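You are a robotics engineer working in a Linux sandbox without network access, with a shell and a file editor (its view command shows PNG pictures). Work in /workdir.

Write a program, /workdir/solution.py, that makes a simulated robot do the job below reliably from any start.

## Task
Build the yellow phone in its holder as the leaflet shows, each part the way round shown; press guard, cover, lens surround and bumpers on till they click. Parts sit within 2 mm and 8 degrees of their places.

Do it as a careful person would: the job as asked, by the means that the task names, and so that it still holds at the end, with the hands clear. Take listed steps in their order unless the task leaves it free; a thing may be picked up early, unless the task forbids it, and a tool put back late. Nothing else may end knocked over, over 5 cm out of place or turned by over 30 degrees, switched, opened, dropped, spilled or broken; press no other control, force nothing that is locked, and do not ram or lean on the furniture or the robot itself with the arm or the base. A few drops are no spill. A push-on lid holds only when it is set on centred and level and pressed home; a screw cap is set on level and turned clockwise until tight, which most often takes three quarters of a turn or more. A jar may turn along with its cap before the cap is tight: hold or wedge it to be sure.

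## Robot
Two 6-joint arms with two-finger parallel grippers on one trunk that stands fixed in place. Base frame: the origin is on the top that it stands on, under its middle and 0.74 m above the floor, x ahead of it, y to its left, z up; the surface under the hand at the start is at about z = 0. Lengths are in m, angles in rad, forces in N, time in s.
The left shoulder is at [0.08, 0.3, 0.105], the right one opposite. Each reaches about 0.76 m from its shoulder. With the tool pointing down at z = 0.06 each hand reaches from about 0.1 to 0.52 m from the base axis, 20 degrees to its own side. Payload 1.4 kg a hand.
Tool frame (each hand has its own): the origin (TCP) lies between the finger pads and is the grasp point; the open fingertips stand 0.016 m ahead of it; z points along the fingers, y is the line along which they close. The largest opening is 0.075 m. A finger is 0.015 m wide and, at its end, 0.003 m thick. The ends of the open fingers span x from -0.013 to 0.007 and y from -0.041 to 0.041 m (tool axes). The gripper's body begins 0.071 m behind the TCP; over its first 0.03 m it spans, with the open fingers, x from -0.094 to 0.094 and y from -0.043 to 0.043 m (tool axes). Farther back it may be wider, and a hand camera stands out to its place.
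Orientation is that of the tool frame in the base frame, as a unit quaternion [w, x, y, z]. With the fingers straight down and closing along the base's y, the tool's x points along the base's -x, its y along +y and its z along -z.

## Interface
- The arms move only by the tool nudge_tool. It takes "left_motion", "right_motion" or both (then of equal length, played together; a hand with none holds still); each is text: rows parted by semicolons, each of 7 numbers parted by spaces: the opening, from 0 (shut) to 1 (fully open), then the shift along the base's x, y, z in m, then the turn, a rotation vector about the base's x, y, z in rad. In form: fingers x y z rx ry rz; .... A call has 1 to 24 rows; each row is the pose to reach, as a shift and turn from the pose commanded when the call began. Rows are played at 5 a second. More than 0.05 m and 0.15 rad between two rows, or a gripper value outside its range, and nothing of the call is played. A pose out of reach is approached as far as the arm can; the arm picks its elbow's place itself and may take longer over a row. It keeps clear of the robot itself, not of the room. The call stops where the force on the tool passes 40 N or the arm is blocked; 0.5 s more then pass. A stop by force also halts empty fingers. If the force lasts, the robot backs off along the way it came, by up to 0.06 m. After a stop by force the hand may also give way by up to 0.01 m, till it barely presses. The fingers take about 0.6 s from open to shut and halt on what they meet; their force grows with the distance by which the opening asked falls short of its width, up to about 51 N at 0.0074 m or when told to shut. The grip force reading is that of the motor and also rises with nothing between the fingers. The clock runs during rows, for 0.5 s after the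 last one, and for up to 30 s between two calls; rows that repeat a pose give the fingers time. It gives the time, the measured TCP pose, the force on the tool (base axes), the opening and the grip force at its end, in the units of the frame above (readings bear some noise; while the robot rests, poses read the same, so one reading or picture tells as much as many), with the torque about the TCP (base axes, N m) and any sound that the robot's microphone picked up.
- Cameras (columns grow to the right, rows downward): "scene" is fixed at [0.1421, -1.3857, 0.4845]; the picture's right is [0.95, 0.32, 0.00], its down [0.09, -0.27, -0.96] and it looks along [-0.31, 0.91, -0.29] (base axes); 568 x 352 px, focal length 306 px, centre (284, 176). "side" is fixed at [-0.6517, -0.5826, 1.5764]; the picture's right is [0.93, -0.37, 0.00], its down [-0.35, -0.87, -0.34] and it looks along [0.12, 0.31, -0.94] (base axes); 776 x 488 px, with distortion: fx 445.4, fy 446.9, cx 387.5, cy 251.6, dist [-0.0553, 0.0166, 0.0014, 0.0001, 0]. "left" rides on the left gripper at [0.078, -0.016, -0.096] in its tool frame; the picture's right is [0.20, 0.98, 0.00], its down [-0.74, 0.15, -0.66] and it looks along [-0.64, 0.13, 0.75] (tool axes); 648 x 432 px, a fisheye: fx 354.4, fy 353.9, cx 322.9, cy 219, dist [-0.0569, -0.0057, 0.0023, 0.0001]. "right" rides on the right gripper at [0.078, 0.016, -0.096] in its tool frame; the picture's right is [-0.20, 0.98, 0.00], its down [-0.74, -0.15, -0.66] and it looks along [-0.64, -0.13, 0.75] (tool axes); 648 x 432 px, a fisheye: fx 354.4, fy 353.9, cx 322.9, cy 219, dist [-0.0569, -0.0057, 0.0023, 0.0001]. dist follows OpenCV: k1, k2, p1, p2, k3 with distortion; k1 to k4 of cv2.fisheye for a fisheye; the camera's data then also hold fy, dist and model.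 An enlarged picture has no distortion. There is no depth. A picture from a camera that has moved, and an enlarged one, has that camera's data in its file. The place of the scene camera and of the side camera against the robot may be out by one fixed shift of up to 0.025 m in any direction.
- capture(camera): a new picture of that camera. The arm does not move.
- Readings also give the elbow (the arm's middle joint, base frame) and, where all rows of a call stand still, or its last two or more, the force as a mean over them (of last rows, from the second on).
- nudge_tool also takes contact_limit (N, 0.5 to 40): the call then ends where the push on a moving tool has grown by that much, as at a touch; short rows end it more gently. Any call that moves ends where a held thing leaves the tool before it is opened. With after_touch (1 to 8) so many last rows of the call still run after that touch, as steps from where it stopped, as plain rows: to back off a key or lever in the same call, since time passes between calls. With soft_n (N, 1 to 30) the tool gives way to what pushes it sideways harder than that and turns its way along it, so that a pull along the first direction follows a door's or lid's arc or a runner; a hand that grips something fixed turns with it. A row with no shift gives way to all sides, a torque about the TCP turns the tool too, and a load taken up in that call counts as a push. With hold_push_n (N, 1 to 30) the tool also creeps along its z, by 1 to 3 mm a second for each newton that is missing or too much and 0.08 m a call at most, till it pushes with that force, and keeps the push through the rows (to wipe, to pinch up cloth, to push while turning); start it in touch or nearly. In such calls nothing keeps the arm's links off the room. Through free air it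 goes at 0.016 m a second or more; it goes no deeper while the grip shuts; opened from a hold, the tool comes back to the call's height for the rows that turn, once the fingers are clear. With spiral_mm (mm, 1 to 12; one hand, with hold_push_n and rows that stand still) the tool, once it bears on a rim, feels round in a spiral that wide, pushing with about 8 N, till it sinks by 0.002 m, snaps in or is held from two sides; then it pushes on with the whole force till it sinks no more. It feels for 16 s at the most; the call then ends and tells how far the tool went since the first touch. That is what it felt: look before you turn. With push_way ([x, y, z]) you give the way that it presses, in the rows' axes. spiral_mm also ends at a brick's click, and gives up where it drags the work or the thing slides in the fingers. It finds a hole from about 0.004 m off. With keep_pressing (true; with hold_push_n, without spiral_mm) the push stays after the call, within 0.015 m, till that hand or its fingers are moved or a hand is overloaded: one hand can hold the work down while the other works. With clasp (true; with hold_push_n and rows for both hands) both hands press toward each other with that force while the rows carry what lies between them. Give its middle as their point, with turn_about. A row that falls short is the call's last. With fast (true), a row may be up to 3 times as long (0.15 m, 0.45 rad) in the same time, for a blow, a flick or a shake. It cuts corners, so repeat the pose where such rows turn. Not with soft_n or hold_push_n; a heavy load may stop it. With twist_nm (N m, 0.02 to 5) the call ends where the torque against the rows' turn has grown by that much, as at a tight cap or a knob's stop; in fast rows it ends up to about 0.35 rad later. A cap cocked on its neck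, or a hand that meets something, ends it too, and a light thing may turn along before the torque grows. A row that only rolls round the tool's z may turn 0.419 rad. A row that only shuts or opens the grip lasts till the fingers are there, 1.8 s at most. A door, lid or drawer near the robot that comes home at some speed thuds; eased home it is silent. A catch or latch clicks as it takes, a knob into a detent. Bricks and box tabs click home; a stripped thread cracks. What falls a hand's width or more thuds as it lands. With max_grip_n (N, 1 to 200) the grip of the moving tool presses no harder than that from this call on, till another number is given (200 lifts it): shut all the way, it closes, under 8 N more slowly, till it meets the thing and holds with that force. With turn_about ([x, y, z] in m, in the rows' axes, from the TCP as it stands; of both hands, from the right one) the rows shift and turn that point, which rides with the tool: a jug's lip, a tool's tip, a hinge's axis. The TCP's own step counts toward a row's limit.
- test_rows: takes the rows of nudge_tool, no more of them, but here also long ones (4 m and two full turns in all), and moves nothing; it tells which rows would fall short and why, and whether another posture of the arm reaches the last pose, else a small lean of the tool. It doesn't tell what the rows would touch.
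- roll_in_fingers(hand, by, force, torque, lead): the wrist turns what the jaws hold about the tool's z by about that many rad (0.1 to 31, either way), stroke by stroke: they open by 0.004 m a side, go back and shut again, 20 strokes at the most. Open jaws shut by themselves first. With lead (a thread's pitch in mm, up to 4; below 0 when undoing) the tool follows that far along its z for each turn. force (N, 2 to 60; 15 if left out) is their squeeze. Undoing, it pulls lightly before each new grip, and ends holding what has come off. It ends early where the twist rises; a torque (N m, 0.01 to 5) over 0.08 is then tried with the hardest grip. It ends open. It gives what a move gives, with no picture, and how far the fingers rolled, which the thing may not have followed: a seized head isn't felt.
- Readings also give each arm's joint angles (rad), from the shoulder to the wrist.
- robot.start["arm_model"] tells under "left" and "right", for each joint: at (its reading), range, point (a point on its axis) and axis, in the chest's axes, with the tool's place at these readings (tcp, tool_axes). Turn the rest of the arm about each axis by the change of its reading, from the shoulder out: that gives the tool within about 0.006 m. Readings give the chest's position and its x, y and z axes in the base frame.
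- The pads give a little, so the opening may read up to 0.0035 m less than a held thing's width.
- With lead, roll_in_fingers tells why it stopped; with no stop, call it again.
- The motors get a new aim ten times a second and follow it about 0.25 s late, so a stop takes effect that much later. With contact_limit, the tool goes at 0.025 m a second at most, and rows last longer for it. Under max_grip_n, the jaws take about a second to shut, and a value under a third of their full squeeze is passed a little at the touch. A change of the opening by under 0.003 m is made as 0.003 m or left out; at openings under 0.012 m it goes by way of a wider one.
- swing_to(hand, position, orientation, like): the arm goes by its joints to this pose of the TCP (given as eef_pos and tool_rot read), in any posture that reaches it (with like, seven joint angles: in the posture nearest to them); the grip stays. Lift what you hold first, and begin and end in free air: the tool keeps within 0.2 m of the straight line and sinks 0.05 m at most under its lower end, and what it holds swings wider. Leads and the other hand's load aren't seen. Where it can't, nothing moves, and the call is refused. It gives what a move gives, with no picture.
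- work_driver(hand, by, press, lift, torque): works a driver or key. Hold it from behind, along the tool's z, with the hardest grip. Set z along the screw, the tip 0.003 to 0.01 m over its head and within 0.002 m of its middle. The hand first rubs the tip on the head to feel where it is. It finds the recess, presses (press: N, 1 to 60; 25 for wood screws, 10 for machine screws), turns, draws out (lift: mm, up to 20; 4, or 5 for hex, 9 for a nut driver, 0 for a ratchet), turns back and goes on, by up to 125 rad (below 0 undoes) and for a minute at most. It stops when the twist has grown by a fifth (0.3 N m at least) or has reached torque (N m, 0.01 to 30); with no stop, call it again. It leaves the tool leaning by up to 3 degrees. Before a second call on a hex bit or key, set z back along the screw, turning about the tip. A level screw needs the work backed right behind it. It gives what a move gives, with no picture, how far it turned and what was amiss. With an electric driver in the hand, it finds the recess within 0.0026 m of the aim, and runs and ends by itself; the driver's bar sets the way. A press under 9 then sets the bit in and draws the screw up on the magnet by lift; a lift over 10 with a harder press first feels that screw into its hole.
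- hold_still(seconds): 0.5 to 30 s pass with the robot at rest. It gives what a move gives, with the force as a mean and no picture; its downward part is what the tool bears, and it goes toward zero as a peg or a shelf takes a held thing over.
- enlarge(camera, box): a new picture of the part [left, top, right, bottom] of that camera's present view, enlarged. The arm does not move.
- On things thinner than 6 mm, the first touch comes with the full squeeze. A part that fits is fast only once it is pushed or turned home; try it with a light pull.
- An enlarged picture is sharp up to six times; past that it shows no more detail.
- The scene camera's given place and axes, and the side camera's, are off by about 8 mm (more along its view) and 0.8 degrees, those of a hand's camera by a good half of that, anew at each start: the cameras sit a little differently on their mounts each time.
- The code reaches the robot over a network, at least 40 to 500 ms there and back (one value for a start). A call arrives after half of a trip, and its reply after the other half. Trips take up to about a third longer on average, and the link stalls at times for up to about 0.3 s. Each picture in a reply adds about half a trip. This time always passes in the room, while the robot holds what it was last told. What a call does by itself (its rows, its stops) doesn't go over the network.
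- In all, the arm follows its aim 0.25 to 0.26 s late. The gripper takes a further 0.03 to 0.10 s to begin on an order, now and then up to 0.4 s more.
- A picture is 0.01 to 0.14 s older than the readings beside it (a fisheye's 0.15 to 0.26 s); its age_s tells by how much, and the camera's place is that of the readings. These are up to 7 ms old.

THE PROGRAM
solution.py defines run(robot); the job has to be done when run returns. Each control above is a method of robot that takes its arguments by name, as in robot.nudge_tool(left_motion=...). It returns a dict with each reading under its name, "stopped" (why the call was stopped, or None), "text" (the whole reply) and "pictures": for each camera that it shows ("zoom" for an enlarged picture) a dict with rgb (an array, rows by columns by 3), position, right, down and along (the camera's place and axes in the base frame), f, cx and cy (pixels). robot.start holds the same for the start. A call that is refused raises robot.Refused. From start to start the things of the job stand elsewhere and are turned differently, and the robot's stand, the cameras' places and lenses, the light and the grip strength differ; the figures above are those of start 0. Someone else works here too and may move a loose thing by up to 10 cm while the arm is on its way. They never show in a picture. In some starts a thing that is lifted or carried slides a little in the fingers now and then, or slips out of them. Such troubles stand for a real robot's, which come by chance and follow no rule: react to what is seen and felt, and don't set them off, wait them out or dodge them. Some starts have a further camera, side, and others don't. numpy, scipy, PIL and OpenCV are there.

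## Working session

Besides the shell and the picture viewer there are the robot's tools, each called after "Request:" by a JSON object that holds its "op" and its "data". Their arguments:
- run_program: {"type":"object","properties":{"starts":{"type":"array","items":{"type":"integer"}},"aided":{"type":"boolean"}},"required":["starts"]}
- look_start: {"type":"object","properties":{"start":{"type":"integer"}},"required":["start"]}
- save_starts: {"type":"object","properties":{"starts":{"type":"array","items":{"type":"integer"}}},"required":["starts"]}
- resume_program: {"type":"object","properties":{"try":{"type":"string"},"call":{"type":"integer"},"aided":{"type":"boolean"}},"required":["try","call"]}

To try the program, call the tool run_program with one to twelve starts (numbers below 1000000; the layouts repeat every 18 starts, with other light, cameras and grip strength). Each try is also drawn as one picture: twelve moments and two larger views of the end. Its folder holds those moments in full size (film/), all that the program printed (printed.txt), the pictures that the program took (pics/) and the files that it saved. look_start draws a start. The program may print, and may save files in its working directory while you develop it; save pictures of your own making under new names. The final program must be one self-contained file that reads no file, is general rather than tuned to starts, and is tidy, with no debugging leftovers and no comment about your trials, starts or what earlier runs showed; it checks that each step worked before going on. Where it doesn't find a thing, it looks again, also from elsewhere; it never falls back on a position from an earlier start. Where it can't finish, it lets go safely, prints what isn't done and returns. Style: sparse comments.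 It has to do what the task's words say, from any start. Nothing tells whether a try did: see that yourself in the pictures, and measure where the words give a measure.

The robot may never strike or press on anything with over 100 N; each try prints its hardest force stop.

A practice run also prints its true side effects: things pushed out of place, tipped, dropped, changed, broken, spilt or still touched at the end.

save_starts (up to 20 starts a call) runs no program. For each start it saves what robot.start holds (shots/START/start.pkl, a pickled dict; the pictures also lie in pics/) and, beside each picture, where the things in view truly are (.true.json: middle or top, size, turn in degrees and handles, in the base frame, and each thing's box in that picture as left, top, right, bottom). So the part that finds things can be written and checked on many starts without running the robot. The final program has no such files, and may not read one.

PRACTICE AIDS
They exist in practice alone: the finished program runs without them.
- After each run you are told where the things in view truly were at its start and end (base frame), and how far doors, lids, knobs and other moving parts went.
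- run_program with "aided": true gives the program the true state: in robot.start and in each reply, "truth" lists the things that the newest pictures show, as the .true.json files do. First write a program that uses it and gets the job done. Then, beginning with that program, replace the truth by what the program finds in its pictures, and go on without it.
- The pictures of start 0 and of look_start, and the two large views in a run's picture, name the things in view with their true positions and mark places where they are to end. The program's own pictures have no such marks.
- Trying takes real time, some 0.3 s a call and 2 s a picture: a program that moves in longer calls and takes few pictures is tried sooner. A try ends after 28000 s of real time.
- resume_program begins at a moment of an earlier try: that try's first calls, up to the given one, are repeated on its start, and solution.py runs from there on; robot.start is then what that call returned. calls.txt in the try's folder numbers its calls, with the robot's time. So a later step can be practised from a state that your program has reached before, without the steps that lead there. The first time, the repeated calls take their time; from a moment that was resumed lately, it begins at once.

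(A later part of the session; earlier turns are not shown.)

```bash
cd /workdir; python3 dev/p.py 044 | cut -c1-260 | head -90; cat dev/p.py
```

```text
## 044_start224
 fingers 0.73 fingers 0.87 i
160 logic l f c4.1 t0/0 w25 g g h-0.5 m1.5 m0.9 m0.5 m0.6 down12.7/6.0/-0.0 m0.5 down12.7/6.1/0.4 m0.6 down12.7/6.1/0.5 m0.6 down12.7/6.0/-0.1 m0.2 down12.7/6.0/0.3 d5.3 L(-0.2 0.1 0.1 t1 y0) P0:-0.1 i
328 blue l f c1.8 t8/8 w12 g h-0.9 SLIDE1.1/3 m2.6 m1.2 m0.4 m0.7 down10.6/4.7/-0.1 m0.1 down10.6/4.7/-0.0 d3.9 L(0.2 -0.1 -0.3 t1 y0) P0:-0.0 i
441 large l f c4.8 t24/24 w15 g h-0.7 m2.5 m0.3 m0.5 down10.6/4.7/0.1 m0.5 down10.6/4.7/-0.2 m0.3 down10.6/4.7/0.3 d3.2 L(-0.3 -0.2 -0.1 t2 y-1) P0:0.2 i
553 earpie l f c6.1 t0/0 w10 g h-1.2 m1.2 SLIDE0.1/4 m0.2 m0.5 down12.4/7.4/-0.0 m0.5 down12.4/7.9/0.3 m0.8 down12.4/7.8/0.5 m0.1 down12.4/7.9/-0.8 d7.1 L(-0.4 -0.1 -0.2 t1 y0) P0:-0.3 i
691 selfie l f c4.3 t0/0 w10 g h-0.8 SLIDE0.5/3 m1.3 m0.9 m0.6 m0.6 down10.6/5.3/0.5 m1.0 down10.6/5.3/-0.1 m0.6 down10.6/5.4/0.5 m0.6 down10.6/5.3/-0.8 d4.5 L(0.0 -0.5 0.0 t1 y-1) P0:-0.3 i
826 port r f c5.1 t0/0 w16 g h-1.0 SLIDE0.6/3 m0.6 m1.3 m0.6 m0.5 m0.3 down10.9/7.1/-0.2 d6.3 L(-0.0 -0.6 0.0 t1 y-1) P0:0.0 i
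922 loudsp l f c4.3 t0/0 w21 g h-0.8 SLIDE1.5/1 m0.8 m1.1 m0.3 m0.8 down10.5/5.9/-0.0 SLIDE0.8/5 m1.1 down10.5/6.1/-0.0 m0.5 down10.5/6.4/0.1 m0.9 down10.5/6.4/-0.9 m1.1 down10.5/6.3/1.0 m0.5 down10.5/6.4/0.6 d5.7 L(-1.2 -0.4 0.9 t1 y-0) P0:-0.1 i
1117 motor l f c1.0 t0/0 w9 g h-1.0 m2.5 m1.5 m0.1 m0.9 down9.0/4.7/0.4 m0.2 down9.0/4.7/-0.9 d2.1 L(0.0 -0.1 -0.1 t2 y2) P0:-0.1 i
1219 guard l f c2.9 t8/8 w28 g h-0.9 SLIDE0.3/3 m1.3 m0.3 m0.5 down8.8/3.6/-0.5 m0.6 down8.8/3.7/-0.1 m0.4 down8.8/3.8/-0.2 d3.2 L(-0.1 0.1 1.3 t0 y-0) SNAP P0:0.0 i
1354 batter r f c2.6 t8/8 w60 g g g g g h-60.0 !!the fingers did not get hold of the battery i
1465 batter r f c4.7 t32/32 w60 g h-0.8 m1.4 m0.6 m0.9 m0.6 m0.4 down12.4/5.6/0.1 m0.8 down12.4/5.3/-0.3 m0.7 down12.4/5.3/-0.3 m0.4 down12.4/5.3/0.6 d4.4 L(-0.7 0.8 0.6 t1 y1) P0:-0.4 i
1624 cover l f c2.2 t0/0 w59 g h-0.9 m0.8 m0.2 down4.3/2.6/-0.4 m0.1 down4.3/2.6/-0.4 d0.5 L(-0.1 0.4 1.3 t0 y0) SNAP P0:0.0 i
1729 surrou r f c2.7 t24/24 w34 g h-1.1 SLIDE0.9/4 m1.4 m0.5 down5.0/4.6/-0.6 m0.8 down5.0/4.6/0.2 m0.9 down5.0/4.5/-0.8 m0.6 down5.0/4.5/0.6 m0.7 down5.0/4.6/0.2 m0.5 down5.0/4.5/0.2 d3.8 L(0.8 0.3 0.8 t1 y-0) STRAY SNAP P0:0.0 i
1879 bumper l f c1.2 t0/0 w10 g h-1.9 m1.4 m0.8 m0.4 m0.3 down5.9/2.8/-0.1 d0.0 L(0.6 0.1 0.9 t1 y-0) SNAP P0:0.0 i
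2000 bumper l f c1.2 t0/0 w10 g BROKEN h-4.4 m1.6 m1.0 m0.9 m0.7 m0.4 down5.9/2.8/-0.7 m0.1 down5.9/2.8/0.5 d0.0 L(0.7 0.8 1.0 t1 y-0) SNAP P0:0.0 i
2143 bumper l f c1.2 t0/0 w10 g g BROKEN h-2.6 m2.2 m0.8 down4.5/2.8/1.2 m0.6 down4.5/2.8/-0.6 m0.6 down4.5/2.8/0.2 m0.8 down4.5/2.8/0.6 m0.4 down4.5/2.8/0.2 d0.0 L(-0.2 -0.1 1.4 t1 y-0) SNAP P0:0.0 i
2310 bumper r f c1.7 t0/0 w10 g BROKEN h-2.7 m1.0 m1.5 down4.5/2.8/1.7 m0.5 down4.5/2.8/0.2 m0.9 down4.5/2.8/0.1 m0.9 down4.5/2.8/-0.9 m0.8 down4.5/2.8/-0.6 m0.6 down4.5/2.8/1.2 d0.6 L(-0.3 -0.5 1.2 t1 y-0) SNAP P0:0.0 2496 END real 2038 s, cpu 237 s, 292 MB
## 044_start225
 fingers 0.91 fingers 0.95 i
167 logic l f c5.3 t8/8 w25 g g h-0.6 m1.2 m1.2 m0.6 m0.3 down12.7/6.8/0.9 m0.1 down12.7/6.8/-0.5 d6.0 L(-0.7 0.2 0.0 t0 y0) P0:0.4 i i i
322 blue l f c1.2 t8/8 w12 g g h-1.1 SLIDE0.4/3 m2.2 m1.4 m0.4 m1.1 down10.6/4.7/0.6 m0.1 down10.6/4.7/0.2 d2.4 L(0.1 0.4 -0.2 t2 y-1) P0:0.1 i
452 large l f c3.4 t8/8 w15 g h-0.7 m2.2 m1.2 m0.8 m1.4 m0.3 down10.6/6.7/0.1 m1.6 down10.6/4.7/-0.5 m0.6 down10.6/4.7/0.5 m0.4 down10.6/4.7/1.0 m1.0 down10.6/4.7/0.6 m1.0 down10.6/4.7/-0.5 m0.3 down10.6/4.7/-0.5 d3.7 L(0.0 0.1 -0.0 t2 y-0) P0:0.2 i
674 earpie l f c6.0 t0/0 w10 g h-0.8 SLIDE0.6/5 m2.7 m0.5 m0.4 down12.4/7.8/0.2 m0.4 down12.4/7.8/-0.7 d7.0 L(-0.2 0.1 0.1 t2 y-0) P0:-0.0 i
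781 selfie l f c5.1 t8/8 w10 g g h-0.8 m1.1 m0.9 m0.8 m0.3 m0.7 down10.6/7.0/-0.2 m0.1 down10.6/7.0/-0.6 d6.2 L(-0.3 -0.0 -0.1 t1 y0) P0:-0.2 i
933 port r f c4.5 t0/0 w16 g g h-0.9 m0.4 m1.7 m3.0 m1.6 m0.3 down10.9/5.9/0.1 d5.1 L(0.2 -0.6 0.2 t2 y1) P0:0.1 i
1067 loudsp r f c4.2 t0/0 w21 g h-0.8 m2.0 m0.3 m1.0 down10.5/6.3/-1.6 m0.3 down10.5/6.4/0.1 d5.6 L(-0.6 -0.2 0.4 t0 y1) P0:-0.3 i
1169 motor r f c1.1 t0/0 w9 g g h-0.9 m0.9 m0.7 m0.2 m0.3 down10.1/4.9/0.2 d3.1 L(-0.2 0.1 0.2 t4 y1) P0:-0.3 i
1305 guard l f c3.1 t8/8 w28 g h-0.9 m2.2 m0.6 SLIDE0.8/3 m0.8 m0.5 m0.6 down8.8/2.3/-0.6 m0.4 down8.8/3.6/0.3 m0.5 down8.8/3.5/-0.7 m0.0 down8.8/3.6/0.4 d2.8 L(0.1 0.1 1.4 t0 y-0) SNAP P0:0.0 i
1496 batter r f c1.8 t0/0 w60 g h-60.0 !!the fingers did not get hold of the battery i
1546 batter r f c3.8 t24/24 w60 g h-0.9 m1.9 m1.7 m1.0 m1.4 m0.6 down12.4/4.7/-0.1 m0.3 down12.4/4.7/0.9 m0.7 down12.4/4.7/-0.2 m0.7 down12.4/4.7/-0.1 m0.4 down12.4/4.7/-0.4 d3.4 L(-0.1 -0.5 -0.0 t0 y0) P0:-0.2 i
1717 cover r f c4.0 t16/16 w59 g g g g h-0.9 m3.3 m0.2 down4.3/2.6/-0.2 m0.2 down4.3/2.6/-0.3 d1.4 L(-0.1 -0.1 1.3 t0 y-0) SNAP P0:0.0 i
1859 surrou r f c1.2 t8/8 w19 g g h-0.9 m3.4 m0.5 down4.5/2.8/0.0 m0.5 down4.5/2.8/-0.4 m0.5 down4.5/2.8/-0.1 m1.2 down4.5/2.8/0.4 m0.5 down4.5/2.8/0.3 d0.0 L(0.5 0.1 1.0 t0 y0) SNAP P0:0.0 i
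2008 bumper l r c7.0 t30/47 w10 g !!the bumper is not as it was i i s*4 i i
2116 bumper r r c9.0 t39/38 w10 g h-2.6 i
2184 bumper r f c1.3 t0/0 w10 g h-2.0 m1.6 m1.7 m0.3 m0.1 down5.9/2.8/0.2 d1.1 L(-0.2 0.1 0.8 t1 y-0) SNAP P0:0.0 i
2296 bumper r f c1.2 t0/0 w10 g BROKEN h-4.2 m1.7 m0.6 m1.0 m0.7 m0.6 down5.9/2.8/0.1 m1.3 down5.9/2.8/-0.8 SLIDE1.8/2 m2.0 down5.9/2.8/0.7 m1.2 down5.9/2.8/1.9 SLIDE0.2/5 m0.8 m0.6 m0.3 m0.4 down5.9/2.8/-1.0 d0.1 L(0.2 -0.4 1.2 t1 y-0) SNAP P0:0.0 i
2547 bumper r f c1.2 t0/0 w10 g BROKEN h-2.6 m4.4 m0.3 down4.5/2.8/-0.6 d0.0 L(0.1 0.2 1.2 t1 y-0) SNAP P0:0.0 i
2628 bumper r f c5.0 t8/8 w10 B*4R !!the right hand did not get to [-249. -256.   42.] i
2639 bumper r f c5.5 t16/16 w10 B*4R !!the right hand did not get to [-248. -258.   42.] i SHOVE B*4R i
2705 bumper r f c5.1 t16/16 w10 B*4R !!the right hand did not get to [-248. -257.   42.] i SHOVE i
2775 bumper r f c2.2 t0/0 w10 BROKEN(R) BROKEN(R) !!the right hand did not get to [-218. -223.   19.] i
2786 bumper r f c2.7 t8/8 w10 g h-3.1 m0.5 m0.5 down4.5/2.8/0.6 m0.3 down4.5/2.8/0.7 d0.0 L(0.1 0.1 1.5 t1 y-0) SNAP P0:0.0 2904 END real 2257 s, cpu 347 s, 389 MB
## 044_start226
 fingers 0.82 fingers 0.78 i
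158 logic l f c4.1 t0/0 w25 g g h-0.6 m0.8 m0.3 m0.9 down12.7/7.6/0.3 m0.3 down12.7/7.6/0.2 d6.8 L(0.1 0.1 0.1 t1 y-0) P0:-0.1 i
283 blue r f c1.1 t0/0 w12 g h-1.1 SLIDE0.8/3 m1.5 m1.3 m1.2 m0.2 m0.4 down10.6/4.7/0.1 m0.7 down10.6/4.7/-0.7 m0.2 down10.6/4.7/0.1 d2.2 L(0.2 -0.3 -0.3 t1 y-1) P0:-0.1 i
458 large l f c3.2 t0/0 w15 g h-0.7 m0.8 m0.3 m0.5 down10.6/5.7/0.2 m0.5 down10.6/5.7/-0.1 m0.1 down10.6/5.7/-0.1 d4.9 L(-0.4 -0.3 0.0 t0 y0) P0:0.2 i
565 earpie l f c5.6 t0/0 w10 g h-1.1 m2.3 m0.3 m0.5 down12.4/7.7/1.5 m0.4 m0.7 down12.4/7.7/0.7 m0.5 down12.4/7.7/-2.2 d6.9 L(0.1 0.2 -0.1 t1 y-0) P0:-0.2 i
691 selfie l f c4.3 t0/0 w10 g h-1.0 SLIDE1.5/2 m2.5 m0.3 m0.9 down10.6/6.0/0.1 m0.4 down10.6/6.0/-0.3 d5.2 L(0.1 -0.2 0.1 t1 y-0) P0:-0.2 i
817 port r f c4.5 t0/0 w16 g h-0.9 m0.7 m0.2 m0.8 down10.9/6.4/0.7 m1.1 down10.9/6.4/-0.3 m0.5 down10.9/6.4/-0.1 d5.6 L(-0.1 0.0 -0.0 t1 y-1) P0:0.1 i
928 loudsp r f c4.2 t0/0 w16 g g h-0.6 m1.4 m1.4 m0.6 m0.3 m0.3 down10.5/6.2/0.2 d5.4 L(0.2 0.4 -0.3 t2 y-0) P0:-0.5 i
1074 motor r f c1.7 t0/0 w9 g g h-0.7 SLIDE0.4/3 m1.1 m0.6 m0.7 down10.5/5.6/-0.1 m0.1 down10.5/6.2/-0.2 d4.6 L(-0.2 -0.1 -0.1 t1 y0) P0:-0.2 i
1208 guard l f c2.9 t8/8 w28 g h-1.0 m2.2 m0.3 m0.4 down8.8/2.9/-0.5 m0.3 down8.8/2.9/0.6 d2.1 L(-0.1 -0.1 1.2 t0 y-0) SNAP P0:0.0 i
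1332 batter r f c2.0 t8/8 w60 g h-0.8 m0.8 m1.1 m0.4 m0.5 down12.4/4.7/-0.2 m0.2 down12.4/4.7/0.0 d2.5 L(-0.2 -0.0 -0.3 t0 y0) P0:-0.3 i
1446 cover r f c1.9 t0/0 w59 g g h-0.9 m1.8 m0.2 down4.3/2.6/-0.6 d0.5 L(0.1 -0.5 1.8 t1 y0) SNAP P0:0.0 i
1578 surrou r f c1.2 t8/8 w19 g h-1.1 m1.0 m0.5 down4.5/2.8/-0.1 m0.4 down4.5/2.8/0.3 d0.0 L(0.3 -0.0 1.2 t1 y0) SNAP P0:0.0 i
1682 bumper r f c1.5 t0/0 w10 g h-2.9 m0.9 m0.9 down5.9/3.7/-0.3 m0.6 down5.9/2.8/0.9 m0.5 down5.9/2.8/-0.3 m0.6 down5.9/3.9/0.6 m0.5 down5.9/3.9/0.3 d3.1 L(-0.1 0.1 1.2 t1 y-0) SNAP P0:0.0 i
1837 bumper r f c2.0 t0/0 w10 g BROKEN h-2.8 m0.3 m0.4 m0.5 down5.9/2.8/0.0 m0.3 down5.9/2.8/-0.0 d0.0 L(-0.0 -0.3 1.4 t0 y0) SNAP P0:0.0 i
1927 bumper r f c2.1 t0/0 w10 g h-2.8 m0.7 m0.5 down4.5/2.8/0.0 m0.3 down4.5/2.8/-0.5 d0.0 L(0.8 -0.3 1.1 t0 y-0) SNAP P0:0.0 i i ss i
2040 bumper r r c6.4 t30/47 w10 g h-2.8 i i i
2110 bumper l r c6.3 t45/32 w10 g h-3.7 i
2192 bumper r f c1.2 t0/0 w10 g h-3.5 m0.8 m0.5 down4.5/2.8/-0.3 m0.2 down4.5/2.8/0.1 d0.0 L(0.2 0.1 1.3 t0 y-0) SNAP P0:0.0 2290 END real 1867 s, cpu 242 s, 387 MB
## 044_start227
 fingers 0.99 fingers 0.93 i
188 logic l f c5.0 t8/8 w25 g g g g g h-0.8 m1.2 m0.5 m0.4 down12.7/6.9/0.3 m0.4 down12.7/6.9/0.7 d6.1 L(0.3 0.0 0.0 t0 y-0) P0:0.3 i
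380 blue r f c3.4 t32/32 w12 g h-0.9 SLIDE1.3/1 m4.7 m1.1 m1.0 m0.2 m1.6 down10.6/4.7/-0.0 m0.2 down10.6/4.7/0.2 d3.8 L(0.1 -0.2 -0.1 t2 y1) P0:-0.1 i i
555 large l f c5.4 t24/24 w15 g h-0.8 SLIDE0.8/3 m4.1 m0.7 down11.4/9.3/-0.8 SLIDE0.4/4 m0.4 down11.4/9.1/0.6 d9.1 L(0.2 -0.4 -0.2 t1 y1) P0:0.1 i
683 earpie r f c6.6 t8/8 w10 g g h-0.8 SLIDE0.6/3 m2.0 m1.6 m0.6 m0.7 down12.4/9.4/-0.6 m0.8 down12.4/9.4/-0.1 m0.6 down12.4/9.4/1.5 m0.7 m0.4 m2.2 down12.4/9.4/-2.3 m0.5 down12.4/9.4/2.5 m0.5 m0.7 down12.4/9.4/-0.2 d8.6 L(-0.4 0.6 -0.2 t2 y1) P0:-0.1 i
955 selfie l f c4.8 t0/0 w10 g h-1.0 SLIDE1.3/1 m2.0 m1.0 m0.6 m0.9 m1.0 down10.6/5.2/-1.2 m0.6 down10.6/5.2/-1.1 m0.3 down10.6/5.2/-0.8 d4.4 L(0.5 0.3 -0.1 t3 y1) P0:0.1 i
1156 port r f c4.5 t0/0 w16 g h-1.0 m1.6 m0.4 m0.8 down10.9/6.3/-0.5 m0.5 down10.9/6.2/0.3 m0.5 down10.9/6.2/0.3 m1.0 down10.9/6.2/-0.3 m0.5 down10.9/6.2/0.5 d5.3 L(0.1 -0.6 0.2 t0 y1) P0:0.2 i i s i i i
1356 loudsp r f c4.5 t0/0 w16 g h-0.5 m2.3 m1.5 m0.4 m0.9 down10.5/4.7/0.5 m0.6 down10.5/4.7/1.8 m0.5 m0.7 down10.5/4.7/-0.5 m0.9 down10.5/4.7/-0.9 m0.4 down10.5/4.7/-0.8 d3.9 L(-0.1 -0.2 0.3 t5 y2) P0:-0.5 i
1554 motor r f c1.0 t0/0 w9 g h-1.1 m0.7 m0.7 m0.7 m1.6 m0.2 down9.1/4.7/0.8 m1.2 down9.1/4.7/-0.5 m0.2 down9.1/4.7/0.5 d2.1 L(0.3 0.0 -0.2 t2 y-1) P0:-0.2 i
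1722 guard l f c2.9 t8/8 w28 g g g g h-0.9 m0.6 m0.5 m0.2 down8.8/3.3/0.6 d2.6 L(-0.1 0.0 1.4 t0 y-0) SNAP P0:0.0 i
1896 batter r f c3.2 t16/16 w60 g h-0.8 m5.1 m2.2 m0.8 m1.5 m0.4 down12.4/4.7/0.6 m1.1 down12.4/4.7/2.8 m0.5 m0.2 down12.4/4.7/-0.4 d1.7 L(-1.1 0.7 0.8 t1 y0) P0:-0.2 i
2083 cover r f c5.4 t24/24 w59 g g h-0.8 m2.2 m0.3 down5.9/4.9/0.2 m0.7 down5.9/5.0/-0.4 m0.3 down5.9/5.0/-0.8 d4.2 L(0.0 -0.1 1.4 t0 y0) SNAP P0:0.0 i
2241 surrou r f c1.7 t16/16 w19 g h-1.0 m3.5 m0.3 m1.0 down6.4/2.9/1.3 m0.2 m0.3 down6.4/2.8/-0.3 d2.1 L(0.0 0.2 0.8 t1 y1) SNAP P0:0.0 i
2377 bumper l f c1.3 t8/8 w10 g BROKEN h-2.9 m1.0 m1.2 m1.9 m0.9 m0.9 down5.9/2.8/2.1 m1.7 SLIDE0.3/5 m0.6 m0.5 m0.9 down5.9/2.8/-0.3 m0.6 down5.9/2.8/0.5 SLIDE1.3/0 m1.2 down5.9/2.8/0.1 m0.4 down5.9/2.8/0.8 d0.0 L(0.3 0.1 1.0 t1 y-0) SNAP P0:0.0 i
2654 bumper r f c1.8 t0/0 w10 g g h-2.9 m0.6 m1.2 m0.8 m0.8 m0.7 down5.9/2.8/2.5 m0.0 m0.6 down5.9/2.8/-0.6 m0.4 down5.9/2.8/0.4 d0.0 L(-0.1 0.2 0.9 t1 y0) SNAP P0:0.0 i
2844 bumper r f c1.2 t0/0 w10 g h-3.0 m1.4 m0.1 down4.5/2.8/1.2 m0.7 down4.5/2.8/0.3 m0.6 down4.5/2.8/0.1 m0.8 down4.5/2.8/1.3 m0.7 down4.5/2.8/0.4 m0.3 down4.5/2.8/1.0 d0.0 L(-0.1 0.0 1.3 t0 y0) SNAP P0:0.0 i
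3031 bumper r f c1.2 t0/0 w10 g h-2.6 m1.9 m1.4 down4.5/2.8/0.0 m0.9 down4.5/2.8/0.3 m1.1 down4.5/2.8/0.8 m0.8 down4.5/2.8/0.4 m0.9 down4.5/2.8/0.5 m0.6 down4.5/2.8/1.4 m0.4 down4.5/2.8/0.4 d0.0 L(0.2 -0.5 1.3 t1 y-0) SNAP P0:0.0 3243 END real 2350 s, cpu 262 
## 044_start228
 fingers 0.95 fingers 0.97 i
172 logic l f c4.1 t0/0 w25 g h-0.7 m0.7 m0.6 m0.2 m0.1 down12.7/5.7/0.3 d4.9 L(-0.5 -0.2 0.2 t1 y-0) P0:-0.1 i
251 blue l f c1.7 t16/16 w12 g h-0.9 SLIDE1.5/1 m3.1 m1.7 m0.2 m0.2 down10.6/4.7/-0.4 d3.6 L(-0.4 -0.1 -0.2 t2 y-0) P0:0.1 i
353 large l f c3.8 t8/8 w15 g h-1.0 m0.4 m0.6 m0.4 m0.9 down10.6/5.9/0.3 m0.9 down10.6/5.9/-0.1 m0.7 down10.6/5.7/0.2 m0.6 down10.6/5.7/0.4 m0.4 down10.6/5.7/0.1 d4.9 L(-0.1 0.3 -0.2 t0 y-0) P0:0.3 i i s i i
552 earpie r r c5.2 t30/47 w15 g g h-1.0 i
647 earpie l f c5.6 t0/0 w10 g h-1.1 SLIDE0.4/4 m0.6 m0.2 m0.2 down12.4/8.1/-0.5 d7.2 L(0.1 0.2 -0.2 t1 y0) P0:-0.4 i
736 selfie l f c4.3 t0/0 w10 g h-0.8 m0.9 m0.8 m0.4 m0.4 down10.6/5.9/-0.6 m0.4 down10.6/6.0/-0.1 d5.2 L(0.4 0.3 -0.0 t2 y1) P0:-0.8 i
"""compact per-part report: dev/p.py RUNPREFIX"""
import sys,glob,re
ONLY=len(sys.argv)>2
def show(line):
    line=re.sub(r'(?: BROKEN(?:\([RF]\))?){3,}',lambda m:' B*%d%s'%(m[0].count('BROKEN'),'F'*('(F)' in m[0])+'R'*('(R)' in m[0])),line)
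    line=re.sub(r' s{4,}',lambda m:' s*%d'%(len(m[0])-1),line)
    if not ONLY or re.search(r'!!|B\*|\([FR]\)|SHOVE|THUD|JAMM| s[s* ]| s$|END|Error|P[46]',line): print(line[:330]+(' ... '+line[-120:] if len(line)>450 else line[330:]))
for d in sorted(glob.glob('/workdir/runs/'+sys.argv[1]+'*')):
    print('##',d.split('/')[-1]); line=''; clock='0'; prev=''
    def nums(s): return [float(x) for x in re.findall(r'-?\d+\.?\d*(?:e-?\d+)?',s)]
    for l in open(d+'/trace.txt'):
        l=l.rstrip()
        if l.startswith('.'):
            clock=l.split()[0][1:]
            if 'BROKEN' in l: line+=' BROKEN'+('(F)' if 'force' in l else '(R)' if 'reach' in l else '')
            if 'snap' in l: line+=' SNAP'
            if 'thud' in l: line+=' THUD'
        elif l.startswith('===== shove'): line+=' SHOVE'
        elif 'STRAY' in l: line+=' STRAY'
        elif l.startswith('fingers'): line+=' '+l[:12]
        elif l.startswith('====='):
            if line: show(line)
            m=re.match(r'===== (.*) (left|right) (final|relay) cost (\S+) hold (\[.*?\]) tilts (\S+) (\S+) (\S+)',l)
            line='%s %s %s %s c%s t%.0f/%.0f w%.0f'%(clock,m[1].split()[0 if m[1][:2] in('lo','bl','la','se','po') else -1][:6],m[2][0],m[3][0],m[4],float(m[6]),float(m[7]),float(m[8]))
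        elif l.startswith('  miss'):
            n=nums(l)
            line+=' g' if len(n)==3 else ' m%.1f'%(n[0]**2+n[1]**2)**.5
        elif l.startswith('  held'): n=nums(l); line+=' h%+.1f'%(n[0]-n[1])
        elif l.startswith('  slide'):
            n=nums(l)[-6:]; s,r=sum(x*x for x in n[:3])**.5,sum(x*x for x in n[3:])**.5
            if s>1.2 or r>3: line+=' SLIDE%.1f/%.0f'%(s,r)
        elif l.startswith('  down'): line+=' '+l.strip().split(' | ')[0].replace(' ','')
        elif l.startswith('  drop'): line+=' d%.1f'%nums(l)[0]
        elif l.startswith('  left'):
            n=nums(l)[-6:]; line+=' L(%.1f %.1f %.1f t%.0f y%.0f)'%(*n[:3],(n[3]**2+n[4]**2)**.5,n[5])
        elif l.startswith('  pressed'): n=nums(l); line+=' P%d:%.1f'%(n[0],n[1])
        elif l.startswith('!!!'): line+=' !!'+l[4:60]
        elif 'JAMMED' in l: line+=' JAMMED'
        elif l.startswith('DROP'): line+=' DROP'
        elif l.startswith('LOST'): line+=' !!LOST'
        elif l.startswith('  inspect'): line+=' i'
        elif l.startswith('  leads'): line+=' s' if not line.endswith('s') else 's'
        elif l.startswith(('END','Traceback')) or 'Error' in l: line+=' '+clock+' '+l
    show(line)
```

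```bash
cd /workdir; python3 dev/p.py 044 x | cut -c1-200 | grep -v "^.* END real" | head -60; grep -c "snap" runs/044*/trace.txt; ls runs/044_start234 runs/044_start234/film
```

```text
## 044_start224
1354 batter r f c2.6 t8/8 w60 g g g g g h-60.0 !!the fingers did not get hold of the battery i
2310 bumper r f c1.7 t0/0 w10 g BROKEN h-2.7 m1.0 m1.5 down4.5/2.8/1.7 m0.5 down4.5/2.8/0.2 m0.9 down4.5/2.8/0.1 m0.9 down4.5/2.8/-0.9 m0.8 down4.5/2.8/-0.6 m0.6 down4.5/2.8/1.2 d0.6 L(-0.3 -0.5 1.2 t
## 044_start225
1496 batter r f c1.8 t0/0 w60 g h-60.0 !!the fingers did not get hold of the battery i
2008 bumper l r c7.0 t30/47 w10 g !!the bumper is not as it was i i s*4 i i
2628 bumper r f c5.0 t8/8 w10 B*4R !!the right hand did not get to [-249. -256.   42.] i
2639 bumper r f c5.5 t16/16 w10 B*4R !!the right hand did not get to [-248. -258.   42.] i SHOVE B*4R i
2705 bumper r f c5.1 t16/16 w10 B*4R !!the right hand did not get to [-248. -257.   42.] i SHOVE i
2775 bumper r f c2.2 t0/0 w10 BROKEN(R) BROKEN(R) !!the right hand did not get to [-218. -223.   19.] i
## 044_start226
1927 bumper r f c2.1 t0/0 w10 g h-2.8 m0.7 m0.5 down4.5/2.8/0.0 m0.3 down4.5/2.8/-0.5 d0.0 L(0.8 -0.3 1.1 t0 y-0) SNAP P0:0.0 i i ss i
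## 044_start227
1156 port r f c4.5 t0/0 w16 g h-1.0 m1.6 m0.4 m0.8 down10.9/6.3/-0.5 m0.5 down10.9/6.2/0.3 m0.5 down10.9/6.2/0.3 m1.0 down10.9/6.2/-0.3 m0.5 down10.9/6.2/0.5 d5.3 L(0.1 -0.6 0.2 t0 y1) P0:0.2 i i s i 
3031 bumper r f c1.2 t0/0 w10 g h-2.6 m1.9 m1.4 down4.5/2.8/0.0 m0.9 down4.5/2.8/0.3 m1.1 down4.5/2.8/0.8 m0.8 down4.5/2.8/0.4 m0.9 down4.5/2.8/0.5 m0.6 down4.5/2.8/1.4 m0.4 down4.5/2.8/0.4 d0.0 L(0.2
## 044_start228
353 large l f c3.8 t8/8 w15 g h-1.0 m0.4 m0.6 m0.4 m0.9 down10.6/5.9/0.3 m0.9 down10.6/5.9/-0.1 m0.7 down10.6/5.7/0.2 m0.6 down10.6/5.7/0.4 m0.4 down10.6/5.7/0.1 d4.9 L(-0.1 0.3 -0.2 t0 y-0) P0:0.3 i 
## 044_start229
1790 bumper l r c8.6 t39/38 w10 !!the bumper is not as it was i i
1846 bumper r r c8.8 t30/47 w10 BROKEN(R) !!the right hand did not get to [-159. -155.   22.] i
## 044_start230
687 selfie l f c6.5 t16/16 w10 g g g g g h-10.0 !!the fingers did not get hold of the selfie camera i
## 044_start231
2224 bumper r f c1.3 t0/0 w10 g h-2.8 m1.7 m0.4 down4.5/2.8/-0.6 m0.8 down4.5/2.8/1.1 m1.0 down4.5/2.8/0.3 m0.6 down4.5/2.8/-0.5 m1.5 down4.5/2.8/1.4 m0.5 down4.5/2.8/-0.2 d0.0 L(0.0 0.1 1.4 t1 y-0) S
## 044_start232
2371 bumper r f c2.3 t8/8 w10 B*4R g BROKEN(R) g BROKEN(R) g BROKEN(R) g BROKEN(R) g h-2.4 m2.2 m1.2 down4.5/2.8/0.2 m1.4 down4.5/2.8/0.0 m1.0 down4.5/2.8/0.3 m0.9 down4.5/2.8/0.9 m0.9 down4.5/2.8/0.2
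## 044_start233
## 044_start234
1366 loudsp r f c4.7 t0/0 w16 g g h-0.5 BROKEN !!slipped i i i
2781 bumper l f c1.3 t8/8 w10 g g h-2.3 m3.5 m0.5 m0.4 down5.9/2.8/0.2 m0.3 down5.9/2.8/-1.2 d0.0 L(0.2 0.6 0.8 t1 y-0) SNAP P0:0.0 i i s i i
## 044_start235
780 port r f c4.3 t0/0 w16 g h-0.7 m2.1 m0.8 m0.4 m1.6 down10.9/6.1/0.6 m0.4 down10.9/7.3/0.0 d6.6 L(-0.0 0.1 -0.2 t1 y-1) P0:0.3 i i s i
runs/044_start224/trace.txt:7
runs/044_start225/trace.txt:7
runs/044_start226/trace.txt:7
runs/044_start227/trace.txt:7
runs/044_start228/trace.txt:7
runs/044_start229/trace.txt:7
runs/044_start230/trace.txt:7
runs/044_start231/trace.txt:7
runs/044_start232/trace.txt:7
runs/044_start233/trace.txt:7
runs/044_start234/trace.txt:7
runs/044_start235/trace.txt:7
runs/044_start234:
calls.txt
film
film.png
log.pkl
pics
printed.txt
solution.py
trace.txt

runs/044_start234/film:
00_0s.png
01_83s.png
02_139s.png
03_326s.png
04_628s.png
05_869s.png
06_1196s.png
07_1476s.png
08_2025s.png
09_2760s.png
10_3061s.png
11_3558s.png
```

View /workdir/runs/044_start234/film.png

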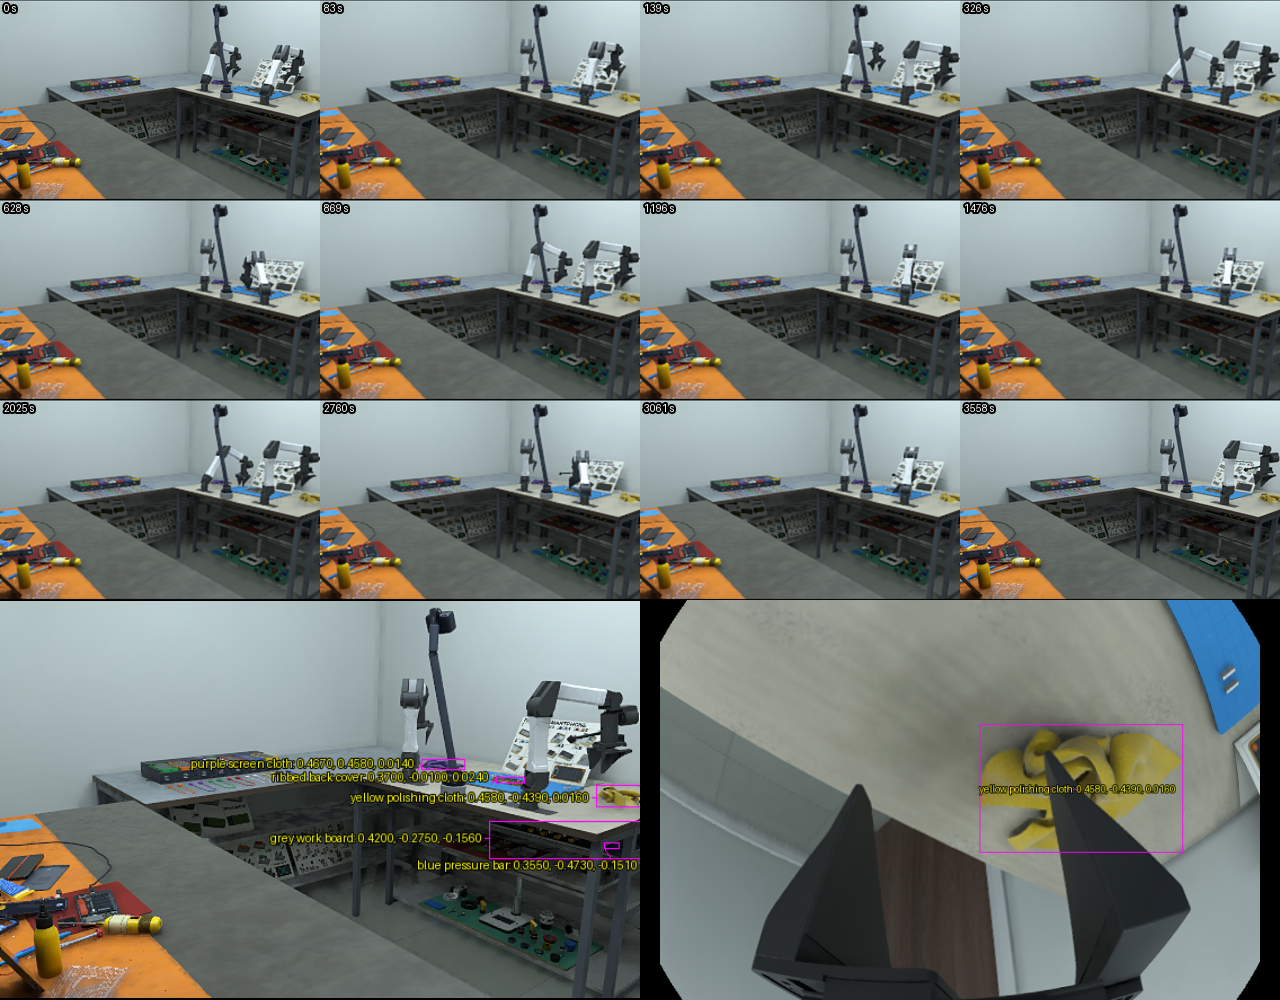

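```bash
cd /workdir; cat > dev/last.py <<'EOF'
import sys,glob,cv2,numpy as np
tiles=[]
for d in sorted(glob.glob('/workdir/runs/'+sys.argv[1]+'*')):
    f=sorted(glob.glob(d+'/pics/*.png'),key=lambda p:int(p.split('/')[-1].split('_')[0]))[-int(sys.argv[2]) if len(sys.argv)>2 else -1]
    im=cv2.resize(cv2.imread(f),(400,400),interpolation=cv2.INTER_AREA); cv2.putText(im,d[-3:],(5,22),0,0.8,(0,0,255),2); tiles.append(im)
while len(tiles)%4: tiles.append(tiles[0]*0)
cv2.imwrite('/workdir/pics/a.jpg',np.vstack([np.hstack(tiles[i:i+4]) for i in range(0,len(tiles),4)]))
EOF
ls runs/044_start234/pics | tail -4; python3 dev/last.py 044 2
```

```text
995_zoom.json
995_zoom.png
999_zoom.json
999_zoom.png
```

View /workdir/pics/a.jpg

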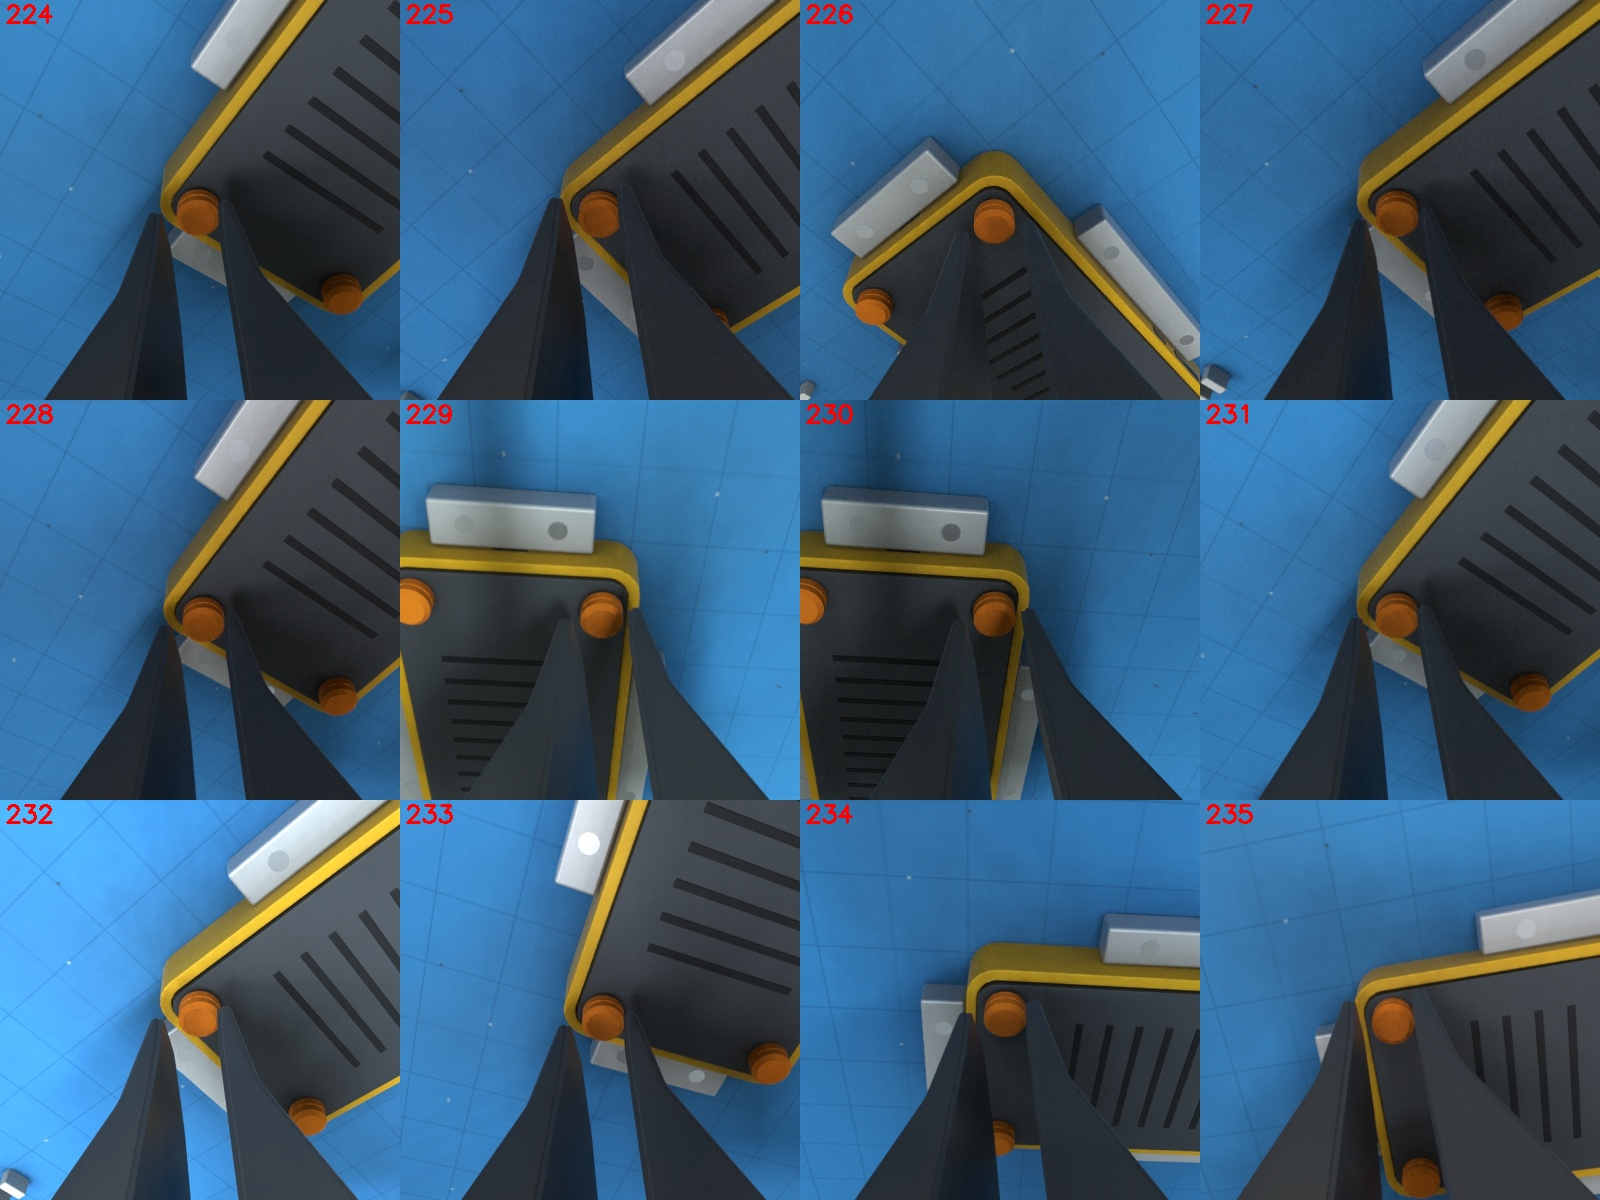

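```bash
cd /workdir; for s in 224 225 230; do echo == $s; n=$(grep -n "did not get hold" runs/044_start$s/trace.txt | head -1 | cut -d: -f1); sed -n "$((n-16)),$((n+14))p" runs/044_start$s/trace.txt | grep -v "\[pic" | cut -c1-170; done
```

```text
== 224
  miss [1.2  1.35 2.24]
.1438 r 4  [  23.  -177.3   24.5] off [0.7 0.2 2.5] [ 0.2 -0.2  0. ] F [-0.6  0.8  0. ] op 69.9  
.1441 r 16  [  22.8 -176.9   26.7] off [ 0.8 -0.2  0.3] [-0.   0.   0.1] F [ 0.1  0.1 -0.6] op 69.9  
  rig 0.73 239 [ 0.08  0.16 -0.23] [-0.02  0.01  0.03] sd [0.07 0.08 0.12]
  track battery [  22.9 -177.8   12.8] t0 y100 w104 sh0.25 su0.42 [-0.85 -0.14 -0.  ] [ 0.    0.   -0.04]
.1444 r 5  [  23.3 -175.7   16.8] off [-0.6 -1.5 -2.3] [-0.2  0.3  0.1] F [1.9 1.6 1.4] op 69.9  
.1447 r 16  [  23.7 -175.6   16.5] off [-1.  -1.6 -2. ] [-0.3  0.5  0. ] F [-0.5 -0.1  1.6] op 69.9  
.1451 r 16  [  24.5 -176.6   16.8] off [-1.7 -0.7 -2.3] [-0.2  0.3 -0.1] F [-0.7 -0.7  2.2] op 69.9  
  rig 0.69 198 [-0.38  0.03  0.1 ] [ 0.03 -0.04  0.05] sd [0.06 0.09 0.12]
  track battery [  22.9 -177.8   12.8] t0 y100 w-118 sh0.20 su0.44 [ 0.03 -0.01 -0.  ] [-0.   -0.   -0.05]
  miss [0.84 1.37 2.35]
.1457 r 2 {'max_grip_n': 18} [  21.3 -177.9   17.2] off [ 0.3 -0.6 -4.2] [-0.5  0.4  0.3] F [-0.8  0.4  2.2] op 0.0  
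.1458 r 2  [  21.3 -177.9   17.2] off [ 0.3 -0.6 -4.2] [-0.5  0.4  0.3] F [ 0.2 -1.   2.8] op 0.0  
  held 0.0 60.0
!!! the fingers did not get hold of the battery
.1459 r 2 {'max_grip_n': 200} [  21.3 -177.9   17.2] off [ 0.3 -0.6 -4.2] [-0.5  0.4  0.3] F [ 0.3 -0.2  2.2] op 0.0  
.1460 r 5  [  20.5 -178.5   38.7] off [0.8 0.5 3.2] [ 0.3 -0.4  0. ] F [-1.6 -0.9 -1.8] op 0.0  
.1461 r 1  [  19.5 -178.6   39.7] off [1.  0.1 2.3] [ 0.1 -0.1 -0.1] F [-2.  -2.2 -0.6] op 0.0  
.1464 r 10  [  22.9 -176.9   68.2] off [-0.  -0.9 -0.4] [-0.4 -0.   0. ] F [-3.1 -2.6 -0.3] op 75.0  
.1465 r 2  [  23.  -176.8   68.4] off [-0.1 -1.  -0.6] [-0.3  0.1 -0. ] F [-2.  -0.9  0.8] op 75.0  
  rig 0.76 286 [0.21 0.52 0.27] [ 0.11 -0.13 -0.05] sd [0.13 0.15 0.16]
  inspect battery [  39.6 -175.    12.8] t0 y101 w3555 sh0.65 su0.93
===== battery right final cost 4.7 hold [3.36 0.   4.94] tilts 32.00000000006489 32.000000000064915 60.0 70.0 [  0.   -10.55  13.3 ]
.1468 r 2  [  23.5 -175.9   68.3] off [-0.4 -1.4 -0.2] [-0.4  0.2 -0. ] F [0.6 1.  0.1] op 69.9  
.1471 r 11  [  40.5 -174.4   40.7] off [-1.  -0.4  1.2] [ 0.  -0.3  0.1] F [2. 2. 0.] op 69.9  
.1472 r 2  [  39.3 -174.5   33.3] off [ 0.2 -0.3 -0.3] [-0.1 -0.   0.2] F [ 0.4 -0.2  0.6] op 69.9  
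  rig 0.63 545 [ 1.29 -0.75  0.55] [-0.19 -0.14 -0.02] sd [0.04 0.09 0.07]
  track battery [  39.7 -175.2   12.8] t0 y101 w3042 sh0.63 su0.97 [ 0.16 -0.16 -0.02] [-0.05  0.01  0.06]
== 225
.1516 r 16  [ 118.  -141.6   24.4] off [1.  0.7 1.8] [ 0.  -0.3 -0.1] F [ 0.1 -0.7  0.2] op 70.0  
.1520 r 16  [ 118.3 -140.1   25.3] off [ 0.8 -0.7  0.9] [ 0.  -0.3 -0.2] F [ 0.3  0.4 -0.2] op 70.0  
  rig 0.63 182 [ 0.67 -1.95 -0.28] [ 0.   -0.01 -0.23] sd [0.07 0.1  0.15]
  track battery [ 119.1 -140.9   12.8] t0 y-41 w3400 sh0.65 su0.88 [ 0.02  0.03 -0.01] [-0.   -0.02  0.03]
.1522 r 5  [ 121.8 -140.9   15.8] off [-2.8 -0.  -2.2] [-0.1  0.4  0.1] F [ 5.7 -0.1  1. ] op 70.0  
.1526 r 16  [ 119.4 -140.5   14.5] off [-0.4 -0.4 -0.9] [-0.1  0.1 -0.1] F [-0.5 -0.4 -0.4] op 70.0  
.1530 r 16  [ 120.5 -141.9   13.7] off [-1.4  1.  -0.1] [-0.1  0.1  0.1] F [ 0.   0.7 -0.6] op 70.0  
.1533 r 16  [ 119.1 -140.8   13.8] off [-0.1 -0.1 -0.2] [-0.1  0.2  0.1] F [0.9 0.1 1. ] op 70.0  
  rig 0.60 156 [-0.66  1.04  0.03] [-0.01  0.03  0.1 ] sd [0.06 0.09 0.14]
  track battery [ 119.  -140.9   12.8] t0 y-42 w3306 sh0.66 su0.86 [-0.04 -0.07 -0.01] [ 0.01 -0.02 -0.07]
  miss [-1.18 -0.52  0.28]
.1539 r 2 {'max_grip_n': 18} [ 117.9 -139.2   16. ] off [ 0.4 -0.6 -2.4] [0.  0.3 0. ] F [-4.4 -0.7 -0.3] op 0.0  
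.1540 r 2  [ 118.1 -140.1   16.1] off [ 0.2  0.3 -2.5] [0.1 0.4 0.2] F [-0.9  0.   0.3] op 0.0  
  held 0.0 60.0
!!! the fingers did not get hold of the battery
.1541 r 2 {'max_grip_n': 200} [ 118.1 -140.1   16.1] off [ 0.2  0.3 -2.5] [0.1 0.4 0.2] F [-0.2  0.   0.5] op 0.0  
.1542 r 5  [ 117.7 -140.    42.9] off [ 0.4 -0.2 -0.9] [-0.   0.  -0.1] F [2.5 0.5 1. ] op 0.0  
.1545 r 9  [ 109.1 -144.9   65.6] off [-0.7  1.5  1.1] [-0.  -0.1  0.3] F [5.2 0.7 0.8] op 75.0  
.1546 r 2  [ 108.4 -144.1   65. ] off [0.  0.7 1.7] [ 0.  -0.2  0.2] F [-0.9  0.  -0.2] op 75.0  
  rig 0.63 195 [ 0.05 -1.37  0.41] [ 0.12 -0.14 -0.07] sd [0.14 0.14 0.2 ]
  inspect battery [ 119.8 -140.    12.7] t0 y-41 w3546 sh0.60 su0.95
===== battery right final cost 3.8 hold [5.5  0.   3.33] tilts 24.000000000066592 23.999999999738918 60.0 70.0 [  0.   -10.55  13.3 ]
.1549 r 2  [ 108.5 -145.4   65.5] off [-0.1  0.6  1.6] [-0.1 -0.3  0.2] F [-0.5 -0.8 -0.5] op 70.0  
.1552 r 9  [ 122.1 -142.1   42.1] off [ 0.4 -0.3 -0. ] [-0.2 -0.  -0. ] F [4.  0.  0.4] op 70.0  
.1552 r 2  [ 122.2 -141.4   35.5] off [ 0.3 -1.1 -3.2] [-0.3  0.2 -0. ] F [ 0.4 -0.7  1.1] op 70.0  
  rig 0.62 214 [-0.28 -0.43  0.47] [ 0.38 -0.26 -0.04] sd [0.07 0.11 0.11]
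  track battery [ 119.7 -140.    12.8] t0 y-41 w3204 sh0.66 su0.92 [-0.08  0.02 -0.02] [ 0.01 -0.01  0.02]
== 230
.767 l 3  [165.8  21.8  25.7] off [-1.6 -0.4 -2.2] [ 0.2  0.3 -0.3] F [-1.7  1.7  0. ] op 20.2  
.771 l 16  [165.1  22.3  22.1] off [-0.9 -1.   1.4] [-0.1 -0.2 -0.1] F [-1.9  1.2 -0.9] op 20.2  
.775 l 16  [164.9  20.8  26.4] off [-0.6  0.5 -2.9] [ 0.3  0.3 -0.2] F [-1.8  0.5 -0.6] op 20.2  
  rig 0.99 69 [ 0.22  0.1  -0.12] [ 0.03  0.03 -0.03] sd [0.48 0.62 0.54]
  track selfie camera [161.2  21.1  12. ] t0 y3 w160 sh0.66 su0.60 [ 0.05 -0.09 -0.  ] [ 0.    0.   -0.07]
.777 l 4  [164.6  21.8  12.5] off [-0.3 -0.5 -0.1] [-0.1 -0.1 -0.2] F [ 1.6 -1.4 -0.7] op 20.2  
.781 l 16  [164.6  21.7  10.7] off [-0.3 -0.4  1.7] [ 0.  -0.  -0.2] F [ 0.9 -1.   0. ] op 20.2  
.784 l 16  [164.4  21.8  12.3] off [-0.1 -0.5  0.1] [-0.1 -0.1 -0.2] F [ 1.7 -0.7 -0.6] op 20.2  
  rig 0.48 38 [-0.3  -0.07 -0.36] [ 0.01 -0.   -0.01] sd [0.56 0.64 0.5 ]
  track selfie camera [161.2  21.3  12. ] t0 y3 w208 sh0.63 su0.71 [-0.01  0.22 -0.  ] [-0.    0.   -0.25]
  miss [-0.33 -0.27 -0.41]
.787 l 2 {'max_grip_n': 18} [165.1  22.1  15.9] off [-1.1 -0.9 -3.9] [-0.   0.3  0. ] F [-1.2  0.6 -0.7] op 0.0  
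.788 l 2  [165.1  22.1  15.9] off [-1.1 -0.9 -3.9] [-0.   0.3  0. ] F [-1.6  1.1 -0.1] op 0.0  
  held 0.0 10.0
!!! the fingers did not get hold of the selfie camera
.789 l 2 {'max_grip_n': 200} [165.2  22.1  15.9] off [-1.2 -0.9 -3.9] [-0.   0.3  0. ] F [-1.6  1.1 -0.5] op 0.0  
.791 l 6  [166.5  22.4  45. ] off [-1.3 -0.3 -3. ] [0.3 0.4 0.1] F [-2.2  0.4 -0.1] op 0.0  
.793 l 6  [143.9  32.4  63.1] off [-0.4  0.9 -0.4] [-0.1 -0.1 -0. ] F [ 4.2 -3.6  0.5] op 74.8  
.794 l 2  [144.   32.7  62.6] off [-0.5  0.6  0.1] [-0.1 -0.3  0. ] F [ 0.2 -1.5  0. ] op 74.8  
  rig 0.81 71 [-0.98 -0.24 -0.41] [ 0.21  0.07 -0.17] sd [0.5  0.79 0.86]
  inspect selfie camera [161.3  22.1  11.8] t0 y3 w253 sh0.68 su0.71
===== selfie camera left final cost 6.7 hold [5.04 0.   2.28] tilts 24.00000000012693 24.000000000126164 10.0 20.0 [22.27 56.95 13.3 ]
.798 l 2  [142.5  33.3  63. ] off [ 0.  -0.2 -0.8] [-0.1 -0.3  0. ] F [-0.9  0.5  0.8] op 19.8  
.800 l 8  [161.9  17.8  45.6] off [-0.5  0.7 -3.6] [-0.   0.2 -0.2] F [ 3.3 -2.1  0.7] op 19.8  
.802 l 3  [161.3  17.2  33.7] off [ 0.2  1.2 -2.6] [ 0.1 -0.1  0.2] F [-5.9  3.6 -0.7] op 19.8  
  rig 0.40 72 [ 1.18 -0.09 -1.1 ] [ 0.34  0.07 -0.07] sd [0.22 2.65 0.31]
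  track selfie camera [160.3  18.5  12. ] t0 y5 w220 sh0.65 su0.76 [-0.97 -3.66 -0.  ] [0.   0.   1.65]
```

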